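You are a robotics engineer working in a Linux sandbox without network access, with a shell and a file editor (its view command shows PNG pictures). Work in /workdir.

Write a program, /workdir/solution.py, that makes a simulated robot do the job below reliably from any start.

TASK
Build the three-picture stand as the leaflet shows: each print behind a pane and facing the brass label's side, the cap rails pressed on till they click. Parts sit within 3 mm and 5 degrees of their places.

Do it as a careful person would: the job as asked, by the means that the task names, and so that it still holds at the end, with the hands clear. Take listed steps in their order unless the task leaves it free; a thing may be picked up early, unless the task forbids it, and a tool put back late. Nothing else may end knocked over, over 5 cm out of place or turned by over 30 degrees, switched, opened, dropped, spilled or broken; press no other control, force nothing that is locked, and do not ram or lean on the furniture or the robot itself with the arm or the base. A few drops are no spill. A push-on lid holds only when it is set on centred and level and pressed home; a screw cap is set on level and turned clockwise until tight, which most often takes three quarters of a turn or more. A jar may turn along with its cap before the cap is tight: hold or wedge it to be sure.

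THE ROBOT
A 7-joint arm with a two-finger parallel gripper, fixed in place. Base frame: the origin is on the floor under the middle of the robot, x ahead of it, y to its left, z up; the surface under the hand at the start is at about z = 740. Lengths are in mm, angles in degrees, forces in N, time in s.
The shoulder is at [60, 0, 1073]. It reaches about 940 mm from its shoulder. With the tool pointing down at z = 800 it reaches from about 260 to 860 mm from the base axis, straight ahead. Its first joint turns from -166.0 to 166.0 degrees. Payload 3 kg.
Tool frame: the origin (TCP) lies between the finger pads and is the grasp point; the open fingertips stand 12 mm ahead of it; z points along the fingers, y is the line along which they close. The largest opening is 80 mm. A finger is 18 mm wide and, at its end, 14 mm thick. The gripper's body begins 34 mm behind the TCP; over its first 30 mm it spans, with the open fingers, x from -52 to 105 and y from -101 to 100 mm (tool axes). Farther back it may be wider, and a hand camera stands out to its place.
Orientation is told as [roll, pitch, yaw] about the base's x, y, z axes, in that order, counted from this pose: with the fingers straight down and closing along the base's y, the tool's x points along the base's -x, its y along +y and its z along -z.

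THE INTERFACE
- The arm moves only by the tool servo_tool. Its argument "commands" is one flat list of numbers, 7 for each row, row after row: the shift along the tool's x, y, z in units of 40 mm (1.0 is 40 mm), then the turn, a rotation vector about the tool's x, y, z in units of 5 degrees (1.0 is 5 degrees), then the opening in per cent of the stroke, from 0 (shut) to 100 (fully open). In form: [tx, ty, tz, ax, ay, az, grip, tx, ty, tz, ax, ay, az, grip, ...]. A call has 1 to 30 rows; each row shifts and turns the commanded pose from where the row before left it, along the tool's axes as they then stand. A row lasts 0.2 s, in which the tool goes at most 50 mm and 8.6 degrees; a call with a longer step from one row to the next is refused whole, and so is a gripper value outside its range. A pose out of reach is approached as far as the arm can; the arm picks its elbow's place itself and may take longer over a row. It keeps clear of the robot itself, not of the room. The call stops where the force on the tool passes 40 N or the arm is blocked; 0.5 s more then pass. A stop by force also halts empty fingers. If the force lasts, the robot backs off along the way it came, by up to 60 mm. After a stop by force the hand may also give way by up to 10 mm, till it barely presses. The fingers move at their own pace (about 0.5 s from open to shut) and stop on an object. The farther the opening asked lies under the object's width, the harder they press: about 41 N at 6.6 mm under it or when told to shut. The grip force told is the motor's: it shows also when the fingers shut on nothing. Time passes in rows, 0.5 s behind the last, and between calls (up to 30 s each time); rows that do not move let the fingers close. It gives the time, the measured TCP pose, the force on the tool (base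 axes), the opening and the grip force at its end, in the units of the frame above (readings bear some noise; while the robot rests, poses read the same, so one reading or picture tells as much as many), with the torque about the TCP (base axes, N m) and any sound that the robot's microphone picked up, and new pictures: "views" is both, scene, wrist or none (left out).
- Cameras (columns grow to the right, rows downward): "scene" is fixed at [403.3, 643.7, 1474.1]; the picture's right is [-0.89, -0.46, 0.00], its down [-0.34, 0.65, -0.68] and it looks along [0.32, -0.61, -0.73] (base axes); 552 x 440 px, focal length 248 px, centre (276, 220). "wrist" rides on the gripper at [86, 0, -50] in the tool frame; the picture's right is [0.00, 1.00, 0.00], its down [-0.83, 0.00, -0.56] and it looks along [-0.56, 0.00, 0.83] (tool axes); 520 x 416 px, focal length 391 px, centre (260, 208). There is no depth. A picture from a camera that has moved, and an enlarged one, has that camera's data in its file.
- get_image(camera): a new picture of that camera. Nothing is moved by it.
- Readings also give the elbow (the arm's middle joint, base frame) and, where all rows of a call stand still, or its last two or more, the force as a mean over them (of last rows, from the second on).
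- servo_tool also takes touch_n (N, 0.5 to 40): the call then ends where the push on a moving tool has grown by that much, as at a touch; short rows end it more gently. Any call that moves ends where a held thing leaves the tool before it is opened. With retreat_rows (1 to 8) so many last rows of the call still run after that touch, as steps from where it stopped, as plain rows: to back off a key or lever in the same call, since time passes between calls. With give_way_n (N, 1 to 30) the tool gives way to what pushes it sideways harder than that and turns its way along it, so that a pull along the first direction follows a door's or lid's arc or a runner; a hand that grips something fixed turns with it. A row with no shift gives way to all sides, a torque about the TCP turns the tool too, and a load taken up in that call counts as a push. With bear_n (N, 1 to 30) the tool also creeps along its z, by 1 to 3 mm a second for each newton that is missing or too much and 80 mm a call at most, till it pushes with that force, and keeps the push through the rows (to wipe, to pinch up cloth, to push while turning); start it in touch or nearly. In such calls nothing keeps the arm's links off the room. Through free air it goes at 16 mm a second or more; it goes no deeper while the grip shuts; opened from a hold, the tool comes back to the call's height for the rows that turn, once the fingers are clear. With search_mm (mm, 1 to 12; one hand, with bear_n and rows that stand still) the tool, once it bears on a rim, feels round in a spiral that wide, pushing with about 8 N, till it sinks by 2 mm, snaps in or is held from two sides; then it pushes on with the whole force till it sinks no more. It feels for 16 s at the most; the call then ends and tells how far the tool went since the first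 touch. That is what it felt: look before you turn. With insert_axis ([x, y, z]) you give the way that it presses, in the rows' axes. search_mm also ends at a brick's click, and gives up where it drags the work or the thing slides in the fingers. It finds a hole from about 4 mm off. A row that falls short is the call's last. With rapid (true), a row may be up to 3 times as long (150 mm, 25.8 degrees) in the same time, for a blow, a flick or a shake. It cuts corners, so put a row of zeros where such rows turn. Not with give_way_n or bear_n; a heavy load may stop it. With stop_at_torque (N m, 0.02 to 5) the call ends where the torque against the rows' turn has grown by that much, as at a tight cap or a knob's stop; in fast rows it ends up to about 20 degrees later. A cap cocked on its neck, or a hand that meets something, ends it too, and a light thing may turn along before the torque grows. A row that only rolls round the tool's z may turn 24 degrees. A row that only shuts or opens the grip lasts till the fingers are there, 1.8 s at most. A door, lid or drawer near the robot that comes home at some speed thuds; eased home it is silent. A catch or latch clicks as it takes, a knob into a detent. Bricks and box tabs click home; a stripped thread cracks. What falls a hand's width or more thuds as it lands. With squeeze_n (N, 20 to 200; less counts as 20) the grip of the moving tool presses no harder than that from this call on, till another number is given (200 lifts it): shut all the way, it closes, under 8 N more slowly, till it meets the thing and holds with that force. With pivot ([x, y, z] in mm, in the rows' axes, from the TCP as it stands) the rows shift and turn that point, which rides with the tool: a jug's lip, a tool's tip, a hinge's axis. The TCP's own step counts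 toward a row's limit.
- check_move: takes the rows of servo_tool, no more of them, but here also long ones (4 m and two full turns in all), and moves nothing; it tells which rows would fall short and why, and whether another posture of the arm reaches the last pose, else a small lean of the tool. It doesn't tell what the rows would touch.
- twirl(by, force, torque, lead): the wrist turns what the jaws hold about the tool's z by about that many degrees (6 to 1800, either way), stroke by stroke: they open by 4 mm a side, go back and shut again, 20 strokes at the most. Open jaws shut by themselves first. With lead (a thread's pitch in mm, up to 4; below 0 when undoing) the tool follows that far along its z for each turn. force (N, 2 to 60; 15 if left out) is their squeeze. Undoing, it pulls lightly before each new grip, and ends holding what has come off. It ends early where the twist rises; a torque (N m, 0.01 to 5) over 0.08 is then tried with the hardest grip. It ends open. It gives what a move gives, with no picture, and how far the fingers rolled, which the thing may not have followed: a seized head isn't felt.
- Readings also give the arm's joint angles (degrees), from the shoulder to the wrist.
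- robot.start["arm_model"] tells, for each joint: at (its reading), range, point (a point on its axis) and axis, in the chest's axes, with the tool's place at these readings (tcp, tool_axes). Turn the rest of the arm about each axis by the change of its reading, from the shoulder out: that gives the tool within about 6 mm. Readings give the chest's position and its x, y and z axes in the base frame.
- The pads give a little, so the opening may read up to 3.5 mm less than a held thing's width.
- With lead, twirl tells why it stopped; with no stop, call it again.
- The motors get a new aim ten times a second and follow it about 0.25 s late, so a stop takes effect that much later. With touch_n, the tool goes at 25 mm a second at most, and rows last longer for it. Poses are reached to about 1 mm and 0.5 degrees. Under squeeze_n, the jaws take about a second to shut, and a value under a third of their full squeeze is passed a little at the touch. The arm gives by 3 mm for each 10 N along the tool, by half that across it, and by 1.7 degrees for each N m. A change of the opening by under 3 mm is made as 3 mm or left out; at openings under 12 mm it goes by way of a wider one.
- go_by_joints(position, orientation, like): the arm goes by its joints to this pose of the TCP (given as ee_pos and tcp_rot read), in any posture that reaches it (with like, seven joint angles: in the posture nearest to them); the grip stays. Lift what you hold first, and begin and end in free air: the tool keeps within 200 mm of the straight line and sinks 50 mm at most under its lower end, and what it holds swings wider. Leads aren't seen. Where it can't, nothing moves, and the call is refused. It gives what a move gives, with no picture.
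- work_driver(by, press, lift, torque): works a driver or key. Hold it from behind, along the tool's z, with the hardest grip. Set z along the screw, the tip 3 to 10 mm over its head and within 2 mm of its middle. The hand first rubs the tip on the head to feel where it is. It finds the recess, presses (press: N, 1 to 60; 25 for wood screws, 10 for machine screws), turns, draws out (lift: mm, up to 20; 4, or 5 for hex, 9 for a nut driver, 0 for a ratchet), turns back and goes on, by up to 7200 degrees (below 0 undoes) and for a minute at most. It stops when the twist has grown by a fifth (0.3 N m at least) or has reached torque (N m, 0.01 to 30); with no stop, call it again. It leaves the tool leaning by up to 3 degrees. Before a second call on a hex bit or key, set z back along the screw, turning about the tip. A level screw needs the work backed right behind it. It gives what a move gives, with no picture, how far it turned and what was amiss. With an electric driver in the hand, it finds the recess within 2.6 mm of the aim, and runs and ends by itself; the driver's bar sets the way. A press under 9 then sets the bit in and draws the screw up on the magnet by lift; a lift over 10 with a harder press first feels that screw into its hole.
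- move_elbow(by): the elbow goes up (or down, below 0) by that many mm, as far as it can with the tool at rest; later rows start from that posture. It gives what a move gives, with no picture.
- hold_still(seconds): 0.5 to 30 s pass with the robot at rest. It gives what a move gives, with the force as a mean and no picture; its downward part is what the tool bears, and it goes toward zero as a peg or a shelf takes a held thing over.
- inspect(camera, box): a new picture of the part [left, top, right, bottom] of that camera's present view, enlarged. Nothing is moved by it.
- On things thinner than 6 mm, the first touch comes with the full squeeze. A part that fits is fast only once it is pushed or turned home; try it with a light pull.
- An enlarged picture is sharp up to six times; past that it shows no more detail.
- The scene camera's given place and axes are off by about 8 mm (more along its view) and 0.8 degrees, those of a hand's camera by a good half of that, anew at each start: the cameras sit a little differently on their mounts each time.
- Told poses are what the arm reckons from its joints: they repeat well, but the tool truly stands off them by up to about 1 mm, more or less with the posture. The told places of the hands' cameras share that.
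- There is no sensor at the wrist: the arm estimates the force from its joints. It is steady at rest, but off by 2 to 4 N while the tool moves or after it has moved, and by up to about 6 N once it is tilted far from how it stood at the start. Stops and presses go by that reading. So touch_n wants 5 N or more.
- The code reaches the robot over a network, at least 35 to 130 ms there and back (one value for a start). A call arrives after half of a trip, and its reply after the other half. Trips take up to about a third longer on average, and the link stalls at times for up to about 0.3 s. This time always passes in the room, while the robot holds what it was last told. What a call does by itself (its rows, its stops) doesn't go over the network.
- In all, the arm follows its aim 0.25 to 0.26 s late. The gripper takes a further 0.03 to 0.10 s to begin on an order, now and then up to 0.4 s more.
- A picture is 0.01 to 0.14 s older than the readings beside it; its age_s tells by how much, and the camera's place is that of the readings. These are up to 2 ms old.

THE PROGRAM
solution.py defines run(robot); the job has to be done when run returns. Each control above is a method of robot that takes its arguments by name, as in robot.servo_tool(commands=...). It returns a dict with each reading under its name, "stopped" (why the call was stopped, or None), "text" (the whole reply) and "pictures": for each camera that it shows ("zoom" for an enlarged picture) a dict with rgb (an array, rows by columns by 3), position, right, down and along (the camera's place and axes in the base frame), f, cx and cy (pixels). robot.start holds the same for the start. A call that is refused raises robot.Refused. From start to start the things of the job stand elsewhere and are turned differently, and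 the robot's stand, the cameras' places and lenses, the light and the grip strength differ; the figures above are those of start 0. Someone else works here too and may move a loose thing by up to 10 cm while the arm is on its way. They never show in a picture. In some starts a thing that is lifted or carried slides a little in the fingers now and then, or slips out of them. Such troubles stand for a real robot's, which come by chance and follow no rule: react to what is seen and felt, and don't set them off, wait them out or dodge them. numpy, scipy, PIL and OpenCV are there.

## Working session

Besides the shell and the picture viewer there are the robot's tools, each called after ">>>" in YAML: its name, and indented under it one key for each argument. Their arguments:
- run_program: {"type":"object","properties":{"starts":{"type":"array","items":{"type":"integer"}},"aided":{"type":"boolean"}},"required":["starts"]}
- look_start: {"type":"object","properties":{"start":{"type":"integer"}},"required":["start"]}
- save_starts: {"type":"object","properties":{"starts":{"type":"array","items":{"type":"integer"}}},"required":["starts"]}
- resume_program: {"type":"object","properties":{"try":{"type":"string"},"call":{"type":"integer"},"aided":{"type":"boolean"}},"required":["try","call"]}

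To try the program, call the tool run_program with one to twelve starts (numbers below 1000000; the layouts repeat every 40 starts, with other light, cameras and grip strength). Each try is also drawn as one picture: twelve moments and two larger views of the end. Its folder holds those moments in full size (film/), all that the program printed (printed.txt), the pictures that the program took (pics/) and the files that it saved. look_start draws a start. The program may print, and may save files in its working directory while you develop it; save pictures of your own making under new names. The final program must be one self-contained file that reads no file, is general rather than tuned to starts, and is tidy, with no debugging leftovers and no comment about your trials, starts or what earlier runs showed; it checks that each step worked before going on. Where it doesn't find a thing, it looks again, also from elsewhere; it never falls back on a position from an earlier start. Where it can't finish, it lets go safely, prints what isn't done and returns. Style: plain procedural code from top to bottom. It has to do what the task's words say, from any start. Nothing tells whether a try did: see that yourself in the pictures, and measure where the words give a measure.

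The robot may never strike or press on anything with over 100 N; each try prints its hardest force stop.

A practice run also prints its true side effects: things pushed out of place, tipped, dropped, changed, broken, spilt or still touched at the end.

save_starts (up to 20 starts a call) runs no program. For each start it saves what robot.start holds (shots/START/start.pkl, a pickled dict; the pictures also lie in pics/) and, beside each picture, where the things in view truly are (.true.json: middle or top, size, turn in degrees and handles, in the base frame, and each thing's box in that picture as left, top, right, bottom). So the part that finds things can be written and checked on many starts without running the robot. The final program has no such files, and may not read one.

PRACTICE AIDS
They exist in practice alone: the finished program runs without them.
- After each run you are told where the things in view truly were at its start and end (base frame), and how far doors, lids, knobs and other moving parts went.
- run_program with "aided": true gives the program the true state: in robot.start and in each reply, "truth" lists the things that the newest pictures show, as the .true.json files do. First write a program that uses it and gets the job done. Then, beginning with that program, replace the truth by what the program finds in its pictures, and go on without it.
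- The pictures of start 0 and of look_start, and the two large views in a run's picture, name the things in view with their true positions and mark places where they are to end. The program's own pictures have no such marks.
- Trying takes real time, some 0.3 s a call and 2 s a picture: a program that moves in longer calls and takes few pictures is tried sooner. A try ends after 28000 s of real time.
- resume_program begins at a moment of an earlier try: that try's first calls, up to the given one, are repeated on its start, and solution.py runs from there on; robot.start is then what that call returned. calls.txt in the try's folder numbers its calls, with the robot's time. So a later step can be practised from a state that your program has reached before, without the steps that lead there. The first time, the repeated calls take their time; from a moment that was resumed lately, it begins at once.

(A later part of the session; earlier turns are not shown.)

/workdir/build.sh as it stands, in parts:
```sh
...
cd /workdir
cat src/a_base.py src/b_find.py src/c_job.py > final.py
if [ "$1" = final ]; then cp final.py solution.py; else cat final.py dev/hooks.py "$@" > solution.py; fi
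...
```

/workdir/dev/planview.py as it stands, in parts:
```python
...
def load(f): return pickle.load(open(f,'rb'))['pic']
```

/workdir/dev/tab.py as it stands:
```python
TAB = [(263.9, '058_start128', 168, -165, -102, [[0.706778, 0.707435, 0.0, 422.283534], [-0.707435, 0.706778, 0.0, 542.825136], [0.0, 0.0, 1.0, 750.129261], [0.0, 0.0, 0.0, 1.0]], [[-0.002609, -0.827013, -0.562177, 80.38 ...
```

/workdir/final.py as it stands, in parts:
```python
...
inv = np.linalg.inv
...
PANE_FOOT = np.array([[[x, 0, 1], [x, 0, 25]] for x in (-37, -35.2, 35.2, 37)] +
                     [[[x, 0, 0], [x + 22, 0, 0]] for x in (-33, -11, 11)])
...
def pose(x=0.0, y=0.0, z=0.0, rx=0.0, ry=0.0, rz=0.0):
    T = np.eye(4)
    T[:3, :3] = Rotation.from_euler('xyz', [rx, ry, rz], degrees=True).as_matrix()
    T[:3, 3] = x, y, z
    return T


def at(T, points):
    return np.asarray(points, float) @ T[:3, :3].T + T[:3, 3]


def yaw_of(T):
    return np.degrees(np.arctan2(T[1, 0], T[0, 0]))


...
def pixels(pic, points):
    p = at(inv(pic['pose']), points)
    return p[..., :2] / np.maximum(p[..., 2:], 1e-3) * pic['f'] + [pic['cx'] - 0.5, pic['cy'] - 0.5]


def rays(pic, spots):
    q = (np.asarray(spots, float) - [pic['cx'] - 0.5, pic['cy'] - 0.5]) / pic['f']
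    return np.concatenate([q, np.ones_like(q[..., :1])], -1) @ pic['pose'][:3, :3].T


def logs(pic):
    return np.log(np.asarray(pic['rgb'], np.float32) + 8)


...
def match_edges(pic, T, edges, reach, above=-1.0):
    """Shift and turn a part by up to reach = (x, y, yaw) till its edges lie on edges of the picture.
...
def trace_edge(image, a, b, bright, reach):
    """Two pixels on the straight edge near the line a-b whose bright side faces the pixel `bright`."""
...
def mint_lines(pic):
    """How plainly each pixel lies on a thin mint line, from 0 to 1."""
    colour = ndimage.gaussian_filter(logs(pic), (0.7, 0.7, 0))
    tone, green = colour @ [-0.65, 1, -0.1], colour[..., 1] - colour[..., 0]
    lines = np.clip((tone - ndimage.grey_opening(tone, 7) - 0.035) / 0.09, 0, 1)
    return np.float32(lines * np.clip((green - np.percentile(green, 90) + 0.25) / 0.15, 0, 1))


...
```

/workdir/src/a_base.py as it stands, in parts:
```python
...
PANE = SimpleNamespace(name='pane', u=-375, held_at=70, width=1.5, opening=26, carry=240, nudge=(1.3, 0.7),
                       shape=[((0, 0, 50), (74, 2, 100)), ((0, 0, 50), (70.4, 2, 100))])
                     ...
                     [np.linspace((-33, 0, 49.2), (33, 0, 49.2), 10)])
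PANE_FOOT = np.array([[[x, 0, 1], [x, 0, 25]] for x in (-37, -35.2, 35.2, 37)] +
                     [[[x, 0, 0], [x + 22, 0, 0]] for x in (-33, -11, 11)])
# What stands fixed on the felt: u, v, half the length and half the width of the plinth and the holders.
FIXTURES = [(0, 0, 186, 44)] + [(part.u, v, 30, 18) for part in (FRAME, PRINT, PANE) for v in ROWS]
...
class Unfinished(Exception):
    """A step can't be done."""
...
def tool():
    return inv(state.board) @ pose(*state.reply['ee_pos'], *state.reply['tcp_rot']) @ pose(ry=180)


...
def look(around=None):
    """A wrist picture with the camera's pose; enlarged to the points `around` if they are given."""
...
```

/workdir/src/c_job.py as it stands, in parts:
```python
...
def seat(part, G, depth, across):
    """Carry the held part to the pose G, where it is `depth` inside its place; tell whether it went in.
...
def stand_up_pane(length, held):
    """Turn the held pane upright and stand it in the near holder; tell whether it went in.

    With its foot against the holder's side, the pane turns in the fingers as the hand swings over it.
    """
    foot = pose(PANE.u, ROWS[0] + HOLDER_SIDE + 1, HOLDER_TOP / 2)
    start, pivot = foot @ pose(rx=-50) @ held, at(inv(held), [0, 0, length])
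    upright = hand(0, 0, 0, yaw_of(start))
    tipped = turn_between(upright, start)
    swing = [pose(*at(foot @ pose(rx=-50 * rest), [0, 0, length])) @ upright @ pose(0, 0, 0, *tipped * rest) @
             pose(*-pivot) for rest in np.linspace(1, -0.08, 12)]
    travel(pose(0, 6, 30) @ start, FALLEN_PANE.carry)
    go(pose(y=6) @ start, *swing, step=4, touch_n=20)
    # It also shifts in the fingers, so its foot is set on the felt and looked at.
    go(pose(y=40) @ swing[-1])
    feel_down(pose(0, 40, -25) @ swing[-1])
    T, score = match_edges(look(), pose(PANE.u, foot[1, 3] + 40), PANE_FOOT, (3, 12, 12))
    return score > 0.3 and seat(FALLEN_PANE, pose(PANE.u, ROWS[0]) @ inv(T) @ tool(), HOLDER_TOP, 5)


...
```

```bash
cd /workdir && ls runs/084_start145 runs/084_start145/pics | head -60; cat runs/084_start145/printed.txt | head -60; for f in hooks res tab drop rec cyc put y; do echo "--- $f"; cat dev/$f.py | cut -c1-200; done
```

```text
runs/084_start145:
calls.txt
d001_x.pkl
d002_x.pkl
d003_x.pkl
d004_x.pkl
d005_x.pkl
d006_x.pkl
d007_x.pkl
d008_x.pkl
d009_x.pkl
d010_x.pkl
d011_x.pkl
d012_x.pkl
d013_x.pkl
film
film.png
log.txt
pics
printed.txt
solution.py

runs/084_start145/pics:
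233_wrist.json
233_wrist.png
243_wrist.json
243_wrist.png
246_wrist.json
246_wrist.png
249_wrist.json
249_wrist.png
252_wrist.json
252_wrist.png
256_wrist.json
256_wrist.png
259_wrist.json
259_wrist.png
265_wrist.json
265_wrist.png
275_wrist.json
275_wrist.png
278_wrist.json
278_wrist.png
282_wrist.json
282_wrist.png
285_wrist.json
285_wrist.png
288_wrist.json
288_wrist.png
291_wrist.json
291_wrist.png
298_wrist.json
298_wrist.png
306_wrist.json
306_wrist.png
307_wrist.json
307_wrist.png
312_wrist.json
312_wrist.png
(310.6, '061_start145', 195, 55, 102) 310.6
== placed (-280, -33, 0)
FAILED the fallen pane does not go into the near holder
fit [-256.4  -31.9   17. ] foot 11 yaw -77.5 tilt 86.3 roll -18.4 0.90 [array([-255.7,  -32.1,   14.8,  -77.9,   86. ])]
grip (80, 0, 1) [-285.8  -34.2   29.4  -18.4    3.7   11.2]
take True w 72.8 tool [-285.1  -34.5   53.8  -18.2    3.7   11.7] pane [-255.   -32.8   39.8  -76.9   86. ]
fit [-318.8 -165.4   21.4] foot -0 yaw -90.0 tilt 90.1 roll 0.3 0.88 [array([-318.5, -165.8,   19.8,  -89.9,   90. ])]
grip (80, 6, 1) [-348.9 -165.4   26.4    0.3   -0.1   -0. ]
take True w 72.8 tool [-348.6 -164.8   51.6    0.3    0.    -0. ] pane [-317.8 -165.    44.8  -89.9   90. ]
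pivoted foot ([-371.5 -113.     0.     0.     0.    -0.8], 0.42) tool [-374.5 -119.2   87.7   -0.1   -3.   -89.8] pane [-373.7 -114.9   49.8   -3.9    2. ]
t432 x lower 18.70
lowered 18.7 tool [-378.1 -171.7  106.4    0.1   -2.8  -88.8] pane [-377.2 -167.9   68.8   -2.9    2. ]
t436 x lower 19.80
t439 x lower 18.50
t442 x lower 19.20
t444 x lower 18.50
t447 x lower 18.90
t449 x lower 19.60
t451 x lower 19.80
--- hooks


# ======== dev hooks
import pickle, time
np.set_printoptions(suppress=True, linewidth=200, precision=1)
_log = open('log.txt', 'w'); _n = [0]; _truth = [None]; _tag = ['']; _notes = []; _calls = [0]; _joints = []
def numbers(T): return np.r_[T[:3, 3], Rotation.from_matrix(T[:3, :3]).as_euler('xyz', degrees=True)]
def log(*a): print(f"[{state.reply['t']:.0f} #{_calls[0]}]", *a, file=_log, flush=True)
def _fmt(x):
    if isinstance(x, np.ndarray) and x.shape == (4, 4): return str(numbers(x @ pose(rx=180) if x[2, 2] < 0 else x))
    if isinstance(x, SimpleNamespace): return x.name
    if isinstance(x, dict): return 'pic'
    if isinstance(x, np.ndarray) and x.size > 8: return 'arr'
    if isinstance(x, (tuple, list)): return '(' + ', '.join(map(_fmt, x)) + ')'
    if isinstance(x, (float, np.floating)): return f'{x:.2f}'
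    return str(x)
def _things():
    T = _truth[0]['things'] if isinstance(_truth[0], dict) else _truth[0]
    return [(t['name'], np.r_[at(inv(state.board), t['centre']), (t['yaw']-yaw_of(state.board)+135) % 180-135, t.get('tilt', 0)]) for t in T or [] if 'centre' in t and 'yaw' in t]
class _Robot:
    def __init__(s, r): s.r = r; s.start = r.start; s.Refused = r.Refused
    def __getattr__(s, name):
        def call(**kw):
            r = getattr(s.r, name)(**kw); _calls[0] += 1
            if 'joint angles' in r: _joints.append(np.r_[r['t'], r['joint angles']])
            if r.get('pictures'): _truth[0] = r.get('truth')
            if name == 'servo_tool':
                extra = [l[:90] for l in r['text'].split('\n') if not l.startswith(('t:', 'ee_pos', 'tcp_rot', 'wrist_force', 'moment', 'gripper_w', 'finger_f', 'joint', 'elbow', 'chest', 'mean force'
                extra = [e for e in extra if 'as much as was asked' not in e]
                if extra:
                    log('      !!', extra)
                    if not all('snap' in e for e in extra): _notes.append(f"t{r['t']:.0f} {_tag[0]} {[e[:60] for e in extra]}")
                    if 'left the tool' in r['text']:
                        state.reply = r; _notes.append(f"   LOST at {_fmt(tool())}")
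            return r
        return call
_look = look
def look(around=None):
    pic = _look(around); _n[0] += 1
    if DUMP: pickle.dump(dict(pic=pic, mount=state.mount, board=state.board, tool=tool(), truth=_truth[0]), open(f'd{_n[0]:03d}_{_tag[0]}.pkl', 'wb'))
    return pic
def _wrap(name):
    f = globals()[name]
    def g(*a, **k):
        if name in ('measure_plinth', 'stand_frame', 'slide_in_sheet', 'close_frame', 'stand_pillar'): _tag[0] = name.split('_')[-1]; log('>>', name, *map(_fmt, a))
        r = f(*a, **k)
        more = ''
        if name in ('take', 'lower', 'grip', 'feel_down', 'press_home', 'push_clear'): more = f"tool {_fmt(tool())} F {state.board[:3, :3].T @ state.reply['wrist_force']} w {state.reply['gripper_width
        if name == 'match_edges' and _truth[0]:
            n, t = min(_things(), key=lambda t: np.linalg.norm(t[1][:2] - r[0][:2, 3])); more = f'd{_n[0]:03d} truth {n} {t}'
        if name == 'measure_plinth': more = f'{_fmt(state.board)} mount {_fmt(inv(pose(86, 0, -50, -34.15, 0, 90)) @ state.mount)}'
        if name == 'match_edges': a = a[1:2]
        if name != 'feel_down' or a[1:]: log('  ', name, *map(_fmt, a), '->', _fmt(r), more)
        if name in ('take', 'seat', 'bring_nearer', 'press_home') and not r or name == 'push_clear' or name == 'lower' and r > 3: _notes.append(f"t{state.reply['t']:.0f} {_tag[0]} {name} {_fmt(r)}")
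        return r
    globals()[name] = g
for _name in 'feel_down measure_plinth stand_frame slide_in_sheet close_frame stand_pillar take lower seat match_edges flower_colour check_height press_home push_clear bring_nearer'.split(): _wrap(_na
_run = run
def run(robot):
    _run(_Robot(robot))
    J = np.array(_joints); np.save('joints.npy', J); print('J', J[:, 1:].min(0).round().astype(int), J[:, 1:].max(0).round().astype(int))
    if _notes: print(*_notes[:14], sep='\n')
DUMP = True
_find_board = find_board
def find_board():
    B = _find_board()
    if LEAFLET and _calls[0] < 3:
        pic = dict(state.robot.start['pictures']['scene']); pic['pose'] = pose(*pic['position'])
        pic['pose'][:3, :3] = np.array([pic['right'], pic['down'], pic['along']]).T
        p = pixels(pic, at(B, [(u, v, z) for u in (-220, 220) for v in (140, 330) for z in (0, 200)]))
        lo, hi = np.clip(p.min(0), 0, [500, 400]), np.clip(p.max(0), 40, [552, 440])
        z = state.robot.inspect(camera='scene', box=[int(x) for x in (*lo, *hi)])['pictures']['zoom']
        cv2.imwrite('leaflet.png', np.asarray(z['rgb'])[..., ::-1])
    return B
LEAFLET = False
--- res


def resume(robot, dump):
    robot = _Robot(robot)
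    state.robot, state.reply, state.clicked = robot, dict(robot.start), False
    state.board, state.mount = np.array(dump[0]), np.array(dump[1])
    state.aim = state.board @ tool()
    state.grip = 0 if state.reply['finger_force'] > 10 else state.reply['gripper_width'] / 0.8
    if 'wrist' not in robot.start['pictures']: robot.start['pictures'] = robot.get_image(camera='wrist')['pictures']
def near_truth(name):
    return [t for n, t in _things() if name in n]
--- tab

TAB = [(263.9, '058_start128', 168, -165, -102, [[0.706778, 0.707435, 0.0, 422.283534], [-0.707435, 0.706778, 0.0, 542.825136], [0.0, 0.0, 1.0, 750.129261], [0.0, 0.0, 0.0, 1.0]], [[-0.002609, -0.8270
--- drop

def begin(robot):
    t = robot.start['t']; e = min(TAB, key=lambda e: abs(e[0] - t)); print(e[:5], round(t, 2))
    resume(robot, e[5:]); _tag[0] = 'x'; state.grip = 0
    return e[3], e[4], np.random.default_rng(int(e[0] * 10) + SEED)
def drop_on_way(slot, rng, lo=0.0):
    here = aimed(); goal = pose(z=90) @ hand(slot, -GROOVE_V, 151)
    up = pose(z=240 - here[2, 3]) @ here
    f = rng.uniform(lo, 1) ** 1.5 * 0.9
    rows = []
    for A, B in ((here, up), (up, goal)):
        shift = at(inv(A), B[:3, 3]); n = int(np.ceil(np.linalg.norm(shift) / 40)); rows += [np.r_[shift / 40 / n, 0, 0, 0]] * n
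    k = 2 + int(f * (len(rows) - 4))
    cmd = [float(x) for i, r in enumerate(rows) for x in (*r, 0 if i < k else 30)]
    state.reply = state.robot.servo_tool(commands=cmd, views='none'); state.aim = state.board @ tool(); state.grip = 30
    print('dropped at row', k, 'of', len(rows))
def lying():
    return [t for n, t in _things() if 'pane' in n and t[4] > 12]
SEED = 0
--- rec

def desc(T):
    T = T @ pose(z=50)
    return f'{T[:3, 3]} foot {np.degrees(np.arctan2(-T[1, 2], -T[0, 2])):.0f} yaw {(yaw_of(T)+135)%180-135:.1f} tilt {np.degrees(np.arccos(T[2, 2])):.1f} roll {np.degrees(np.arcsin(T[2, 0])):.1f}'
_fit = fit_pane
def fit_pane(pics):
    T, s = _fit(pics); _notes.append(f'fit {desc(T)} {s:.2f} {[t for t in lying()[:1]]}'); log(_notes[-1]); return T, s
_eg = edge_grip
def edge_grip(T):
    g = _eg(T); _notes.append(f'grip {g[:3]} {_fmt(T @ g[3])}' if g else 'NO GRIP'); log(_notes[-1]); return g
def nearest():
    state.robot.get_image(camera='wrist'); P = [t for n, t in _things() if 'pane' in n]
    return min(P, key=lambda t: np.linalg.norm(t[:3] - tool()[:3, 3])) if P else None
_take = take
def take(part, G):
    r = _take(part, G)
    if part is FALLEN_PANE: _notes.append(f"take {r} w {state.reply['gripper_width']} tool {_fmt(tool())} pane {nearest()}")
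    return r
_seat = seat
def seat(part, *a):
    if part is FALLEN_PANE: _notes.append(f"pivoted foot {_fmt(_last[0])} tool {_fmt(tool())} pane {nearest()}")
    return _seat(part, *a)
_lower = lower
def lower(G, start):
    r = _lower(G, start)
    if state.reply['gripper_width'] > 50 and start > 60: _notes.append(f"lowered {r:.1f} tool {_fmt(tool())} pane {nearest()}")
    return r
FALLEN_PANE.name = 'fallen'
def finish(v, slot):
    try:
        for w, s in zip(ROWS, SLOTS):
            if s > slot: slide_in_sheet(PANE, w, s)
        _notes.clear()
        try: find_in_holder(PANE, min(v, -55) if v < 0 else -165); print('IN HOLDER'); return
        except Missing: pass
        recover_pane(); slide_in_sheet(PANE, ROWS[0], slot); print('RECOVERED')
    except Unfinished as e: print('FAILED', e)
    withdraw()
    print(*_notes[:24], sep='\n')
def run(robot):
    v, slot, rng = begin(robot)
    drop_on_way(slot, rng, LO)
    finish(v, slot)
LO = 0.0

_last = [None]; _me = match_edges
def match_edges(*a):
    _last[0] = _me(*a); return _last[0]
--- cyc

def run(robot):
    v, slot, rng = begin(robot)
    try:
        for k in range(6):
            if k:
                u, _ = find_in_holder(PANE, ROWS[0]); take(PANE, hand(u, ROWS[0], 70))
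            w = rng.choice([-165, -110, -55, -20]); s = rng.choice(SLOTS)
            go(hand(-375, -165, 140), hand(-375, w, 140), hand(-375, w, 110))
            drop_on_way(s, rng, 0.35)
            _notes.clear()
            travel(viewing(-375, -165, 60, 250, -90, 10)); P = nearest()
            if P is not None and abs(P[1] + 165) < 6 and P[4] < 8: print('IN HOLDER'); continue
            recover_pane(); print('RECOVERED'); print(*[n for n, m in zip(_notes, _notes[1:] + ['']) if not m.startswith('fit') or not n.startswith('fit')][:14], sep='\n')
        _notes.clear(); slide_in_sheet(PANE, ROWS[0], slot)
    except Unfinished as e: print('FAILED', e); print(*_notes[:20], sep='\n')
    withdraw(); _notes.clear()
--- put

def flat(u, v, z, foot): return pose(u, v, z, -90, 0, foot + 90) @ pose(z=-50)
def show(): print(*[n for n, m in zip(_notes, _notes[1:] + ['']) if not m.startswith('fit') or not n.startswith('fit')][:16], sep='\n'); _notes.clear()
def run(robot):
    v, slot, rng = begin(robot)
    try:
        for k, (u, v, z, foot) in enumerate(PLACES):
            if k:
                x, _ = find_in_holder(PANE, ROWS[0]); take(PANE, hand(x, ROWS[0], 70))
            # set it on its foot and let it topple the wanted way
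            T = pose(u, v, z, 0, 0, foot + 90) @ pose(y=-50) @ pose(rx=-22)
            G = T @ hand(0, 0, 70)
            if not -135 < yaw_of(G) < 100: G = G @ pose(rz=180)
            travel(pose(z=25) @ G, 240); feel_down(pose(z=-25) @ G); go(pose(z=1) @ aimed()); grip(60); go(aimed() @ pose(z=-60))
            _notes.clear(); print('== placed', (u, v, foot))
            recover_pane(); show()
        _notes.clear(); slide_in_sheet(PANE, ROWS[0], slot)
    except Unfinished as e: print('FAILED', e); show()
    withdraw(); _notes.clear()
--- y
PLACES = [(-280, -33, 0, 0), (-290, -110, 0, 180), (-280, -110, 0, 0)]
```

View /workdir/runs/084_start145/pics/306_wrist.png

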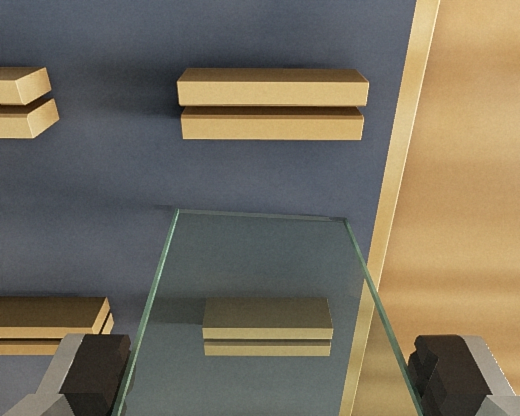

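View /workdir/runs/084_start145/pics/312_wrist.png

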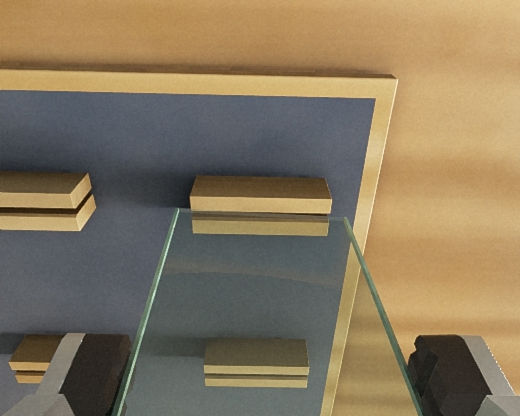

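```bash
cd /workdir && cat > dev/foot.py <<'EOF'
import sys, glob, pickle
sys.path.insert(0, '/workdir')
from final import *
np.set_printoptions(suppress=True, precision=1, linewidth=200)
def things(d):
    T = d['truth']['things'] if isinstance(d['truth'], dict) else d['truth']
    B = d['board']
    return [(t['name'], np.r_[at(inv(B), t['centre']), (t['yaw']-yaw_of(B)+135) % 180-135, t.get('tilt', 0)]) for t in T or [] if 'centre' in t and 'yaw' in t]
fs = []
for f in sorted(glob.glob('runs/07*/d0*.pkl') + glob.glob('runs/08*/d0*.pkl')):
    d = pickle.load(open(f, 'rb'))
    t = d['tool']
    if abs(t[0, 3] + 375) < 12 and abs(t[1, 3] + 115) < 15 and t[2, 3] < 100:
        P = [x for n, x in things(d) if 'pane' in n]
        P = min(P, key=lambda x: np.linalg.norm(x[:3] - t[:3, 3]))
        T, s = match_edges(d['pic'], pose(-375, -114.5), PANE_FOOT, (3, 12, 12))
        print(f, t[:3, 3], P, T[:3, 3], round(yaw_of(T), 1), round(s, 2)); fs.append(f)
        im = np.ascontiguousarray(d['pic']['rgb'][..., ::-1])
        im = cv2.resize(im, None, fx=2, fy=2, interpolation=cv2.INTER_CUBIC)
        for e in PANE_FOOT:
            a, b = (pixels(d['pic'], at(T, e)) + 0.5) * 2
            cv2.line(im, tuple(map(int, a)), tuple(map(int, b)), (0, 0, 255), 1)
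        cv2.imwrite(f'pics/foot{len(fs)}.png', im[300:700, 200:840])
d = pickle.load(open('runs/084_start145/d013_x.pkl', 'rb'))
for px in [(177, 209), (345.5, 218)]:
    r = rays(d['pic'], px); e = d['pic']['pose'][:3, 3]; print(e - r * e[2] / r[2])
ims = [cv2.imread(f'pics/foot{i+1}.png') for i in range(len(fs))]
while len(ims) % 2: ims.append(0 * ims[0])
cv2.imwrite('pics/foots.png', np.vstack([np.hstack(ims[i:i+2]) for i in range(0, len(ims), 2)]))
EOF
python3 dev/foot.py
```

```text
runs/082_start144/d013_x.pkl [-374.5 -113.9   85.3] [-374.4 -113.2   49.9   -0.     5. ] [-374.6 -116.7    0. ] 0.2 0.38
runs/082_start144/d021_x.pkl [-375.  -114.5   87.7] [-375.8 -111.7   49.9    2.     5. ] [-375.7 -115.7    0. ] 3.6 0.41
runs/083_start145/d013_x.pkl [-375.1 -114.    86.3] [-375.1 -113.5   48.8   -0.9    5. ] [-374.5 -115.9    0. ] -0.4 0.41
runs/084_start145/d013_x.pkl [-374.5 -119.2   87.7] [-373.7 -114.9   49.8   -3.9    2. ] [-371.5 -113.     0. ] -0.8 0.42
[-335.8 -116.     0. ]
[-408.9 -111.7    0. ]
```

View /workdir/pics/foots.png

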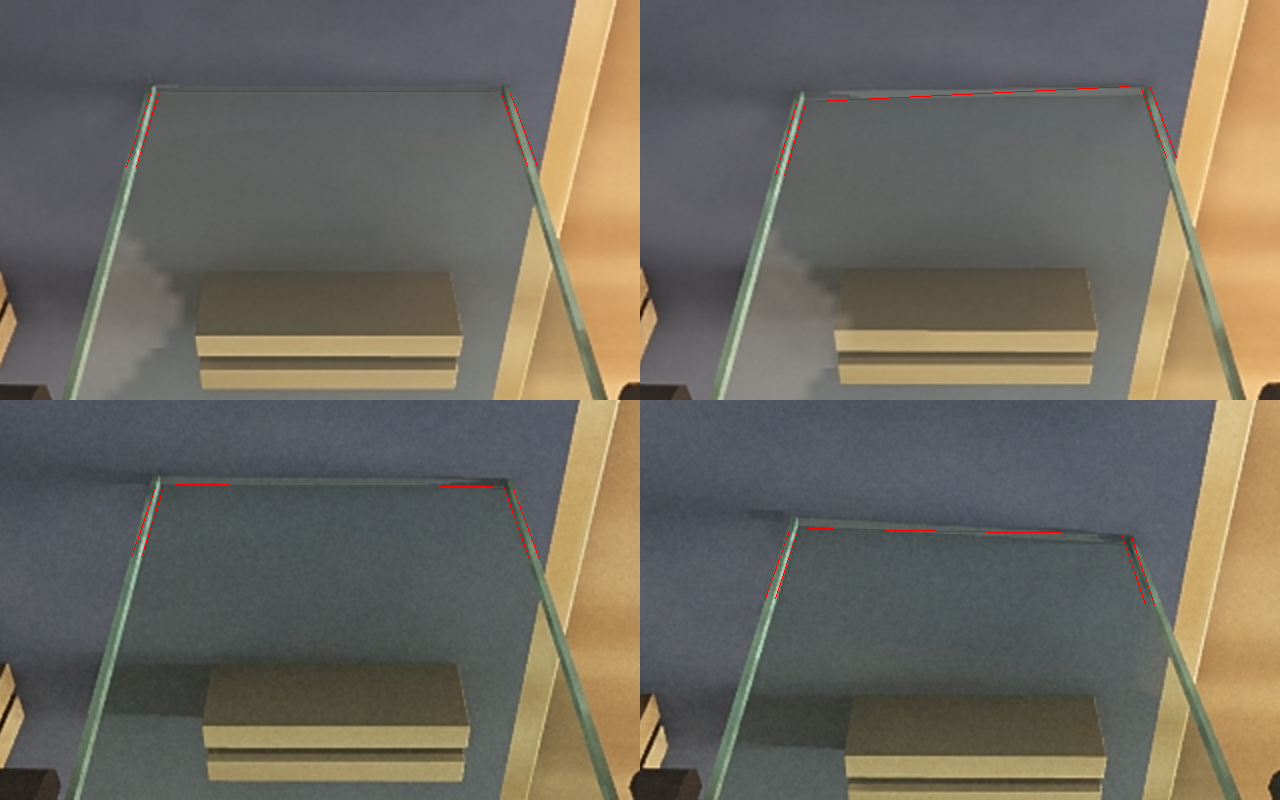

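```bash
cd /workdir && cat > dev/foot2.py <<'EOF'
import sys, glob, pickle
sys.path.insert(0, '/workdir')
from final import *
fs = ['runs/082_start144/d013_x.pkl', 'runs/082_start144/d021_x.pkl', 'runs/083_start145/d013_x.pkl', 'runs/084_start145/d013_x.pkl']
rows = []
for f in fs:
    pic = pickle.load(open(f, 'rb'))['pic']
    c = ndimage.gaussian_filter(logs(pic), (0.7, 0.7, 0))
    g = c @ [-0.5, 1, -0.5]
    a = mint_lines(pic); b = (g - np.median(g[170:200, 200:320])) / 0.3 + 0.2
    rows.append(np.hstack([cv2.resize(np.clip(x[170:280, 130:400], 0, 1) * 255, None, fx=2, fy=2) for x in (a, b)]))
cv2.imwrite('pics/foots.png', np.vstack(rows).astype(np.uint8))
EOF
python3 dev/foot2.py
```

```text
(no output)
```

View /workdir/pics/foots.png

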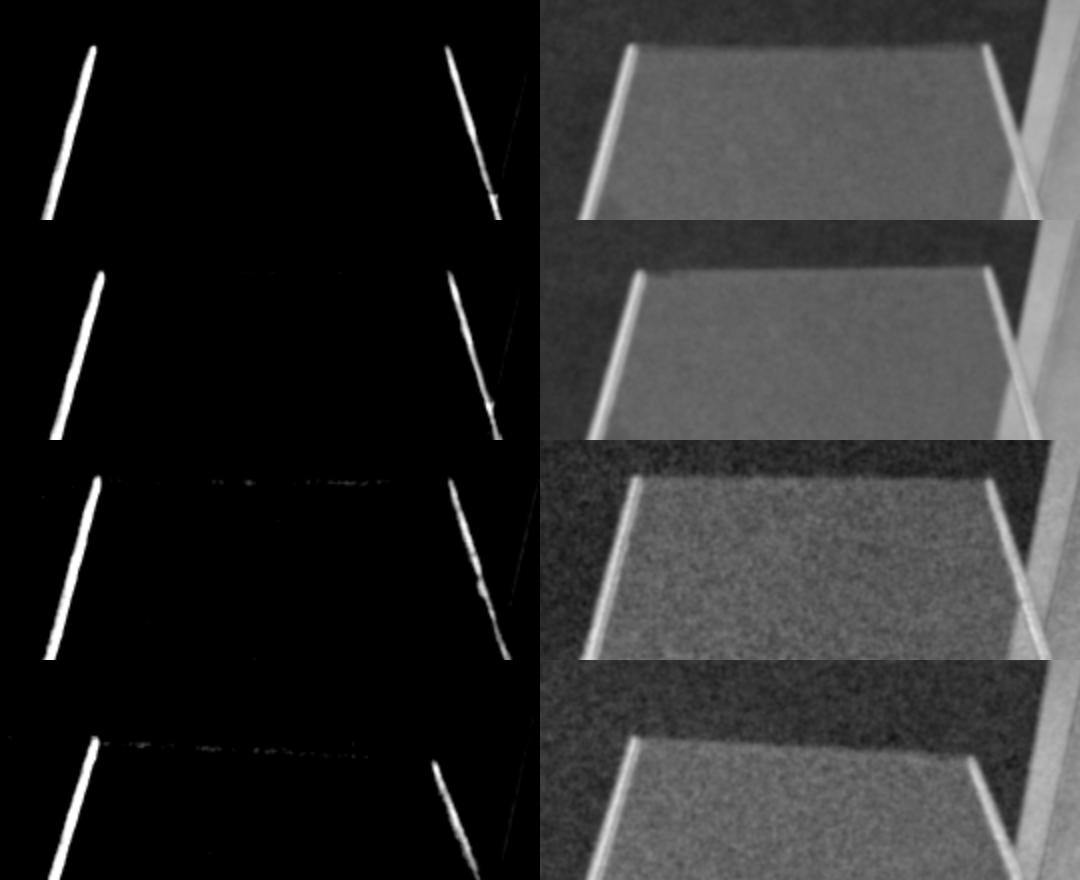

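```bash
cd /workdir && cat > dev/foot2.py <<'EOF'
import sys, glob, pickle
sys.path.insert(0, '/workdir')
from final import *
np.set_printoptions(suppress=True, precision=1, linewidth=200)
fs = ['runs/082_start144/d013_x.pkl', 'runs/082_start144/d021_x.pkl', 'runs/083_start145/d013_x.pkl', 'runs/084_start145/d013_x.pkl']
for f in fs:
    d = pickle.load(open(f, 'rb')); pic = d['pic']
    a, b, face = pixels(pic, at(pose(-375, -114.5), [(-30, 0, 0), (30, 0, 0), (0, 0, 50)]))
    for k in (4, 8):
        seen = trace_edge(logs(pic) @ np.float32([-k/2, k, -k/2]), a, b, face, 25)
        if seen is None: print(None); continue
        r = rays(pic, seen); e = pic['pose'][:3, 3]; p = e - r * e[2] / r[:, 2:]
        print(f, p.mean(0), np.degrees(np.arctan2(*(p[1]-p[0])[1::-1])).round(1), d['tool'][:3, 3], e)
EOF
python3 dev/foot2.py; grep -h -A12 pivoted runs/08[23]*/printed.txt | cut -c1-170
```

```text
None
runs/082_start144/d013_x.pkl [-374.9 -117.9    0. ] 0.6 [-374.5 -113.9   85.3] [-371.7 -203.9  136. ]
runs/082_start144/d021_x.pkl [-374.9 -116.9    0. ] 1.0 [-375.  -114.5   87.7] [-372.1 -204.1  139. ]
runs/082_start144/d021_x.pkl [-374.9 -116.9    0. ] 1.0 [-375.  -114.5   87.7] [-372.1 -204.1  139. ]
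runs/083_start145/d013_x.pkl [-375.  -117.7    0. ] -0.5 [-375.1 -114.    86.3] [-372.3 -201.6  138.2]
runs/083_start145/d013_x.pkl [-375.  -117.7    0. ] -0.5 [-375.1 -114.    86.3] [-372.3 -201.6  138.2]
runs/084_start145/d013_x.pkl [-375.1 -114.2    0. ] -3.1 [-374.5 -119.2   87.7] [-370.9 -204.2  143.8]
runs/084_start145/d013_x.pkl [-375.1 -114.2    0. ] -3.1 [-374.5 -119.2   87.7] [-370.9 -204.2  143.8]
pivoted foot ([-374.6 -116.7    0.     0.     0.     0.2], 0.38) tool [-374.5 -113.9   85.3    0.3    0.4  -90.1] pane [-374.4 -113.2   49.9   -0.     5. ]
t497 x lower 4.50
lowered 4.5 tool [-374.8 -162.4   89.8    0.5    0.6  -90.3] pane [-374.4 -161.2   53.9   -0.     5. ]
dropped at row 5 of 17
RECOVERED
fit [-265.3  -82.6   16. ] foot -90 yaw -0.2 tilt 72.8 roll -0.0 0.76 [array([-265.5,  -82.1,   15.9,   -0. ,   73. ])]
grip (80, 6, 1) [-265.2  -55.4   29.7   -0.    17.2  -90.2]
take True w 72.9 tool [-265.4  -55.9   55.     0.2   17.3  -90.1] pane [-265.5  -82.1   40.9   -0.    73. ]
pivoted foot ([-375.7 -115.7    0.     0.     0.     3.6], 0.41) tool [-375.  -114.5   87.7    0.3    0.   -90. ] pane [-375.8 -111.7   49.9    2.     5. ]
t589 x lower 16.60
lowered 16.6 tool [-375.  -163.2  104.3    0.3   -0.3  -92.7] pane [-375.1 -160.5   66.9   -1.     5. ]
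t593 x lower 19.90
t595 x lower 19.10
t597 x lower 19.70
t600 x lower 19.80
t602 x lower 18.80
t604 x lower 19.90
t607 x lower 20.10
t610 x lower 18.80
FAILED no pane was found in its holder
fit [-265.5  -82.6   15.8] foot -90 yaw -0.2 tilt 73.1 roll -0.0 0.69 [array([-265.5,  -82.1,   15.9,   -0. ,   73. ])]
--
pivoted foot ([-375.7 -115.7    0.     0.     0.     3.6], 0.41) tool [-375.  -114.5   87.7    0.3    0.   -90. ] pane [-375.8 -111.7   49.9    2.     5. ]
t589 x lower 16.60
lowered 16.6 tool [-375.  -163.2  104.3    0.3   -0.3  -92.7] pane [-375.1 -160.5   66.9   -1.     5. ]
t593 x lower 19.90
t595 x lower 19.10
t597 x lower 19.70
t600 x lower 19.80
t602 x lower 18.80
t604 x lower 19.90
t607 x lower 20.10
t610 x lower 18.80
t613 x lower 19.10
t616 x lower 19.90
--
pivoted foot ([-374.5 -115.9    0.     0.     0.    -0.4], 0.41) tool [-375.1 -114.    86.3    0.1   -0.2  -90.2] pane [-375.1 -113.5   48.8   -0.9    5. ]
lowered 2.2 tool [-375.9 -163.4   88.5   -0.1    0.2  -89.4] pane [-375.8 -162.3   50.8    0.1    5. ]
dropped at row 8 of 14
FAILED the fingers find no room beside the fallen pane
fit [-278.1  -33.2   15.5] foot 1 yaw -89.1 tilt 89.5 roll -23.1 0.89 [array([-277.6,  -34.2,   14.8,  -89.9,   90. ])]
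fit [-278.   -33.5   16.3] foot 1 yaw -89.5 tilt 90.0 roll -22.8 0.93 [array([-277.6,  -34.2,   14.8,  -89.9,   90. ])]
```

```bash
cd /workdir && python3 - <<'EOF'
import re
a = open('src/a_base.py').read()
a = a.replace("""PANE_FOOT = np.array([[[x, 0, 1], [x, 0, 25]] for x in (-37, -35.2, 35.2, 37)] +
                     [[[x, 0, 0], [x + 22, 0, 0]] for x in (-33, -11, 11)])
""", "")
open('src/a_base.py', 'w').write(a)
b = open('src/b_find.py').read()
b += '''

def find_foot(T):
    """The pose of the held pane whose foot is on the felt near the pose T, by the glass's green tint."""
    pic = look()
    a, b, glass = pixels(pic, at(T, [(-30, 0, 0), (30, 0, 0), (0, 0, 50)]))
    seen = trace_edge(logs(pic) @ np.float32([-5, 10, -5]), a, b, glass, 25)
    if seen is None:
        raise Unfinished("the held pane's foot was not found")
    eye, lines = pic['pose'][:3, 3], rays(pic, seen)
    a, b = eye - lines * eye[2] / lines[:, 2:] + [0, 0.5, 0]
    lean = np.arctan2(*(tool()[:3, 3] + [0, 3.5, 0] - (a + b) / 2)[1:])
    return pose(*(a + b) / 2, -np.degrees(lean), 0, np.degrees(np.arctan2(*(b - a)[1::-1])))
'''
open('src/b_find.py', 'w').write(b)
c = open('src/c_job.py').read()
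c = c.replace("""    T, score = match_edges(look(), pose(PANE.u, foot[1, 3] + 40), PANE_FOOT, (3, 12, 12))
    return score > 0.3 and seat(""", """    T = find_foot(pose(PANE.u, foot[1, 3] + 40))
    return seat(""")
open('src/c_job.py', 'w').write(c)
r = open('dev/rec.py').read()
r = r.replace("_me = match_edges\ndef match_edges(*a):", "_me = find_foot\ndef find_foot(*a):")
open('dev/rec.py', 'w').write(r)
EOF
./build.sh dev/res.py dev/tab.py dev/drop.py dev/rec.py dev/put.py dev/y.py; python3 -c "
exec(open('dev/tab.py').read())
for e in TAB: print(e[:5])"
```

```text
968 final.py
(263.9, '058_start128', 168, -165, -102)
(279.1, '058_start128', 177, -165, -102)
(312.9, '058_start128', 196, -55, 0)
(375.3, '058_start128', 235, 55, 102)
(272.7, '058_start129', 170, -165, -102)
(305.0, '058_start129', 188, -55, 0)
(368.5, '058_start129', 227, 55, 102)
(552.3, '058_start129', 377, 55, 102)
(241.8, '058_start130', 155, -165, -102)
(274.5, '058_start130', 174, -55, 0)
(334.4, '058_start130', 210, 55, 102)
(242.9, '058_start131', 155, -165, -102)
(276.2, '058_start131', 175, -55, 0)
(333.9, '058_start131', 208, 55, 102)
(235.2, '058_start132', 150, -165, -102)
(266.3, '058_start132', 167, -55, 0)
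(298.8, '058_start132', 186, 55, 102)
(245.0, '058_start133', 151, -165, -102)
(281.1, '058_start133', 172, -55, 0)
(343.5, '058_start133', 210, 55, 102)
(231.0, '058_start134', 148, -165, -102)
(263.4, '058_start134', 167, -55, 0)
(299.2, '058_start134', 188, 55, 102)
(232.3, '058_start135', 149, -165, -102)
(264.5, '058_start135', 168, -55, 0)
(296.6, '058_start135', 187, 55, 102)
(248.3, '058_start136', 155, -165, -102)
(282.8, '058_start136', 176, -55, 0)
(317.0, '058_start136', 196, 55, 102)
(241.8, '058_start137', 160, -165, -102)
(274.9, '058_start137', 180, -55, 0)
(316.1, '058_start137', 207, 55, 102)
(254.8, '058_start138', 159, -165, -102)
(287.8, '058_start138', 176, -55, 0)
(322.4, '058_start138', 197, 55, 102)
(242.8, '058_start139', 152, -165, -102)
(274.4, '058_start139', 170, -55, 0)
(306.4, '058_start139', 188, 55, 102)
(264.9, '061_start140', 167, -165, -102)
(295.8, '061_start140', 184, -55, 0)
(362.7, '061_start140', 226, 55, 102)
(244.8, '061_start141', 159, -165, -102)
(277.4, '061_start141', 178, -55, 0)
(312.5, '061_start141', 199, 55, 102)
(234.1, '061_start142', 147, -165, -102)
(266.7, '061_start142', 166, -55, 0)
(327.4, '061_start142', 204, 55, 102)
(280.7, '061_start143', 173, -165, -102)
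(314.1, '061_start143', 192, -55, 0)
(377.8, '061_start143', 228, 55, 102)
(279.4, '061_start144', 173, -165, -102)
(313.6, '061_start144', 194, -55, 0)
(376.3, '061_start144', 231, 55, 102)
(246.2, '061_start145', 159, -165, -102)
(278.6, '061_start145', 177, -55, 0)
(310.6, '061_start145', 195, 55, 102)
(245.3, '061_start146', 161, -165, -102)
(278.4, '061_start146', 181, -55, 0)
(341.8, '061_start146', 220, 55, 102)
(271.2, '061_start147', 172, -165, -102)
(305.1, '061_start147', 193, -55, 0)
(365.6, '061_start147', 228, 55, 102)
(242.6, '061_start148', 152, -165, -102)
(273.9, '061_start148', 169, -55, 0)
(335.7, '061_start148', 204, 55, 102)
(244.4, '061_start149', 160, -165, -102)
(277.3, '061_start149', 180, -55, 0)
(338.6, '061_start149', 219, 55, 102)
(252.5, '061_start150', 153, -165, -102)
(287.1, '061_start150', 173, -55, 0)
(352.1, '061_start150', 212, 55, 102)
(268.7, '061_start151', 177, -165, -102)
(300.1, '061_start151', 195, -55, 0)
(362.4, '061_start151', 233, 55, 102)
```

>>> resume_program:
  try: "061_start145"
  call: 195
  aided: true

```text
start 145: the program ran to its end; ended at 639 s after 221 calls; force stops 0; side effects: none; picture: runs/085_start145/film.png
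truly, at the start (base frame, mm): grooved gilt frame middle [613.0, 288.0, 808.0], turned -45.0 degrees; red flower print middle [161.0, 586.0, 799.0], turned -45.0 degrees; acrylic pane middle [161.0, 741.0, 799.0], turned -45.0 degrees; grooved gilt frame middle [535.0, 210.0, 808.0], turned -45.0 degrees; blue flower print middle [84.0, 508.0, 799.0], turned -45.0 degrees; acrylic pane middle [84.0, 664.0, 799.0], turned -45.0 degrees; grooved gilt frame middle [457.0, 132.0, 808.0], turned -45.0 degrees; yellow flower print middle [239.0, 664.0, 799.0], turned -45.0 degrees; acrylic pane middle [6.0, 586.0, 799.0], turned -45.0 degrees; brass pillar middle [670.0, 189.0, 810.0], turned -45.0 degrees; brass pillar middle [599.0, 118.0, 810.0], turned -45.0 degrees; cap rail middle [196.0, 422.0, 756.0], turned -41.0 degrees; cap rail middle [284.0, 334.0, 756.0], turned -48.0 degrees; cap rail middle [383.0, 252.0, 756.0], turned -16.0 degrees; mantel job board middle [348.0, 397.0, 754.0], turned -45.0 degrees; walnut plinth middle [387.0, 436.0, 764.0], turned -45.0 degrees
truly, at the end (base frame, mm): grooved gilt frame middle [315.0, 509.0, 824.0], turned -45.0 degrees; red flower print middle [317.0, 510.0, 832.0], turned -45.0 degrees; acrylic pane middle [7.0, 586.0, 799.0], turned -45.0 degrees; grooved gilt frame middle [387.0, 437.0, 824.0], turned -45.0 degrees; blue flower print middle [389.0, 438.0, 832.0], turned -45.0 degrees; acrylic pane middle [385.0, 435.0, 832.0], turned -45.0 degrees; grooved gilt frame middle [459.0, 365.0, 824.0], turned -45.0 degrees; yellow flower print middle [461.0, 366.0, 832.0], turned -45.0 degrees; acrylic pane middle [313.0, 507.0, 832.0], turned -45.0 degrees; brass pillar middle [670.0, 189.0, 810.0], turned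 -45.0 degrees; brass pillar middle [599.0, 118.0, 810.0], turned -45.0 degrees; cap rail middle [196.0, 422.0, 756.0], turned -41.0 degrees; cap rail middle [284.0, 334.0, 756.0], turned -48.0 degrees; cap rail middle [382.0, 252.0, 756.0], turned -16.0 degrees
(310.6, '061_start145', 195, 55, 102) 310.6
== placed (-280, -33, 0)
fit [-256.4  -32.1   16.8] foot 11 yaw -77.7 tilt 86.5 roll -18.4 0.91 [array([-255.7,  -32.1,   14.8,  -77.9,   86. ])]
grip (80, 0, 1) [-285.8  -34.4   29.1  -18.4    3.5   11.2]
take True w 72.8 tool [-285.1  -34.    53.8  -18.2    3.6   11.5] pane [-255.   -32.8   39.8  -77.9   86. ]
fit [-319.  -164.7   22. ] foot -0 yaw -90.2 tilt 90.4 roll 0.1 0.86 [array([-319.2, -165. ,   19.8,  -89.9,   90. ])]
grip (80, 6, 1) [-349.  -164.6   26.8    0.1   -0.4   -0.2]
take True w 73.1 tool [-348.8 -163.9   52.3    0.4   -0.3   -0.1] pane [-318.5 -164.3   44.8  -89.9   90. ]
pivoted foot [-375.  -114.4    0.     1.2    0.    -2.2] tool [-374.5 -119.9   91.    -0.1   -3.   -89.8] pane [-373.  -114.2   49.8   -3.9    2. ]
t431 x lower 19.90
lowered 19.9 tool [-373.7 -167.6  111.    -0.1   -4.1  -87.4] pane [-372.3 -163.    69.8   -0.9    2. ]
t434 x lower 20.10
t437 x lower 19.90
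t439 x lower 15.70
t444 x lower 19.80
== placed (-290, -110, 180)
fit [-282.7 -110.1    1.4] foot -180 yaw -89.6 tilt 90.1 roll -0.0 0.87 [array([-282.5, -111.3,   -0.2,  -89.9,   90. ])]
grip (28, 0, -1) [-304.6 -110.3   12.4    0.     0.1    0.4]
take True w 72.8 tool [-304.4 -110.6   36.4    0.1    0.2    0.6] pane [-282.5 -111.3   23.8  -89.9   90. ]
fit [-319.4 -165.8   21.8] foot 180 yaw -90.0 tilt 90.7 roll -0.1 0.90 [array([-319.2, -166.5,   19.8,  -89.9,   90. ])]
grip (80, 6, -1) [-289.3 -165.8   26.4    0.1    0.7   -0. ]
take True w 73.1 tool [-289.  -166.    51.3    0.3    0.8    0.1] pane [-319.2 -166.5   44.8  -89.9   90. ]
pivoted foot [-375.  -114.1    0.     1.3    0.    -0.8] tool [-375.  -119.6   89.2    0.2    2.9   90.2] pane [-375.1 -114.9   48.8   -0.9    1. ]
lowered 0.2 tool [-375.1 -167.6   89.5    0.1    4.4   91.1] pane [-375.1 -164.4   48.8    0.1    3. ]
== placed (-280, -110, 0)
FAILED the fingers find no room beside the fallen pane
t614 x ['out of reach, approached as far as the arm can: row 2 (row 2']
t621 x ['out of reach, approached as far as the arm can: row 8 (row 8']
fit [-373.5 -162.5   52.8] foot -85 yaw -0.0 tilt 2.0 roll 0.2 0.87 []
t633 x ['out of reach, approached as far as the arm can: row 12 (row ']
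fit [-374.2 -162.8   51.3] foot -91 yaw -0.2 tilt 2.5 roll -0.0 0.80 []
NO GRIP
```

```bash
cd /workdir && tail -32 runs/085_start145/log.txt | cut -c1-260; tail -45 runs/085_start145/calls.txt | cut -c1-140 | head -5; grep -n "joint" -r runs/085_start145/calls.txt | head -2
```

```text
[447 #89]    seat fallen [-374.2 -168.5   91.1   -0.2   -4.2  -87.6] 20 5 -> True 
[453 #95]    match_edges [-375. -165.    0.    0.    0.    0.] -> ([-373.5 -160.8    0.     0.     0.    -0.2], 0.63) d014 truth acrylic pane [-373.  -163.7   48.8    0.1    3. ]
[463 #101]    take pane [-373.5 -165.    70.    -0.     0.     0. ] -> True tool [-372.9 -165.7   94.5    0.3    0.     0.2] F [-0.4 -0.7  0.1] w 1.4
[485 #116] fit [-283.  -110.3    2.2] foot -179 yaw -89.5 tilt 90.6 roll 0.4 0.89 [array([-282.5, -111.3,   -0.2,  -89.9,   90. ])]
[498 #125] fit [-282.7 -110.1    1.4] foot -180 yaw -89.6 tilt 90.1 roll -0.0 0.87 [array([-282.5, -111.3,   -0.2,  -89.9,   90. ])]
[498 #125] grip (28, 0, -1) [-304.6 -110.3   12.4    0.     0.1    0.4]
[508 #130]    take fallen [-304.6 -110.3   12.4    0.     0.1    0.4] -> True tool [-304.4 -110.6   36.4    0.1    0.2    0.6] F [-1.3  2.2 -0.7] w 72.8
[530 #146] fit [-319.2 -165.3   21.7] foot 180 yaw -90.4 tilt 90.3 roll 0.0 0.86 [array([-319.2, -166.5,   19.8,  -89.9,   90. ])]
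[543 #155] fit [-319.4 -165.8   21.8] foot 180 yaw -90.0 tilt 90.7 roll -0.1 0.90 [array([-319.2, -166.5,   19.8,  -89.9,   90. ])]
[543 #155] grip (80, 6, -1) [-289.3 -165.8   26.4    0.1    0.7   -0. ]
[555 #162]    take fallen [-289.3 -165.8   26.4    0.1    0.7   -0. ] -> True tool [-289.  -166.    51.3    0.3    0.8    0.1] F [-0.6  0.6 -0.6] w 73.1
[581 #176]    lower [-374.9 -168.5   89.3    0.2    4.2   90.9] 65 -> 0.20 tool [-375.1 -167.6   89.5    0.1    4.4   91.1] F [-0.4  0.6  0.7] w 73.4
[581 #177]    seat fallen [-374.9 -168.5   89.3    0.2    4.2   90.9] 20 5 -> True 
[584 #181]       !! ['out of reach, approached as far as the arm can: row 19 (row 19: joint 7 at its end (1 is a']
[590 #183]    match_edges [-375. -165.    0.    0.    0.    0.] -> ([-373.8 -161.     0.     0.     0.     0. ], 0.71) d028 truth acrylic pane [-374.4 -163.7   48.8    0.1    3. ]
[590 #184]       !! ['out of reach, approached as far as the arm can: row 2 (row 2: joint 7 at its end (1 is at ']
[591 #185]       !! ['out of reach, approached as far as the arm can: row 1 (row 1: joint 7 at its end (1 is at ']
[592 #186]       !! ['out of reach, approached as far as the arm can: row 1 (row 1: joint 7 at its end (1 is at ']
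[593 #187]       !! ['out of reach, approached as far as the arm can: row 1 (row 1: joint 7 at its end (1 is at ']
[593 #188]       !! ['out of reach, approached as far as the arm can: row 1 (row 1: joint 7 at its end (1 is at ']
[597 #190]       !! ['out of reach, approached as far as the arm can: row 1 (row 1: joint 7 at its end (1 is at ']
[597 #191]       !! ['out of reach, approached as far as the arm can: row 1 (row 1: joint 7 at its end (1 is at ']
[598 #192]       !! ['out of reach, approached as far as the arm can: row 1 (row 1: joint 7 at its end (1 is at ']
[599 #193]       !! ['out of reach, approached as far as the arm can: row 1 (row 1: joint 7 at its end (1 is at ']
[603 #196]    take pane [-373.8 -165.    70.    -0.     0.     0. ] -> False tool [-373.6 -223.4  195.7   -2.3    8.9 -138.2] F [ 0.3  0.8 -0.9] w 26.0
[603 #197]       !! ['out of reach, approached as far as the arm can: row 5 (row 5: joint 7 at its end (1 is at ']
[612 #203]       !! ['out of reach, approached as far as the arm can: row 2 (row 2: joint 7 at its end (1 is at ']
[619 #209]       !! ['out of reach, approached as far as the arm can: row 8 (row 8: joint 7 at its end (1 is at ']
[622 #211] fit [-373.5 -162.5   52.8] foot -85 yaw -0.0 tilt 2.0 roll 0.2 0.87 []
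[630 #218]       !! ['out of reach, approached as far as the arm can: row 12 (row 12: joint 7 at its end (1 is a']
[634 #220] fit [-374.2 -162.8   51.3] foot -91 yaw -0.2 tilt 2.5 roll -0.0 0.80 []
[634 #220] NO GRIP
372 580.8 s get_image
373 582.0 s servo_tool
374 583.0 s servo_tool
375 584.2 s move_elbow
376 588.7 s servo_tool
```

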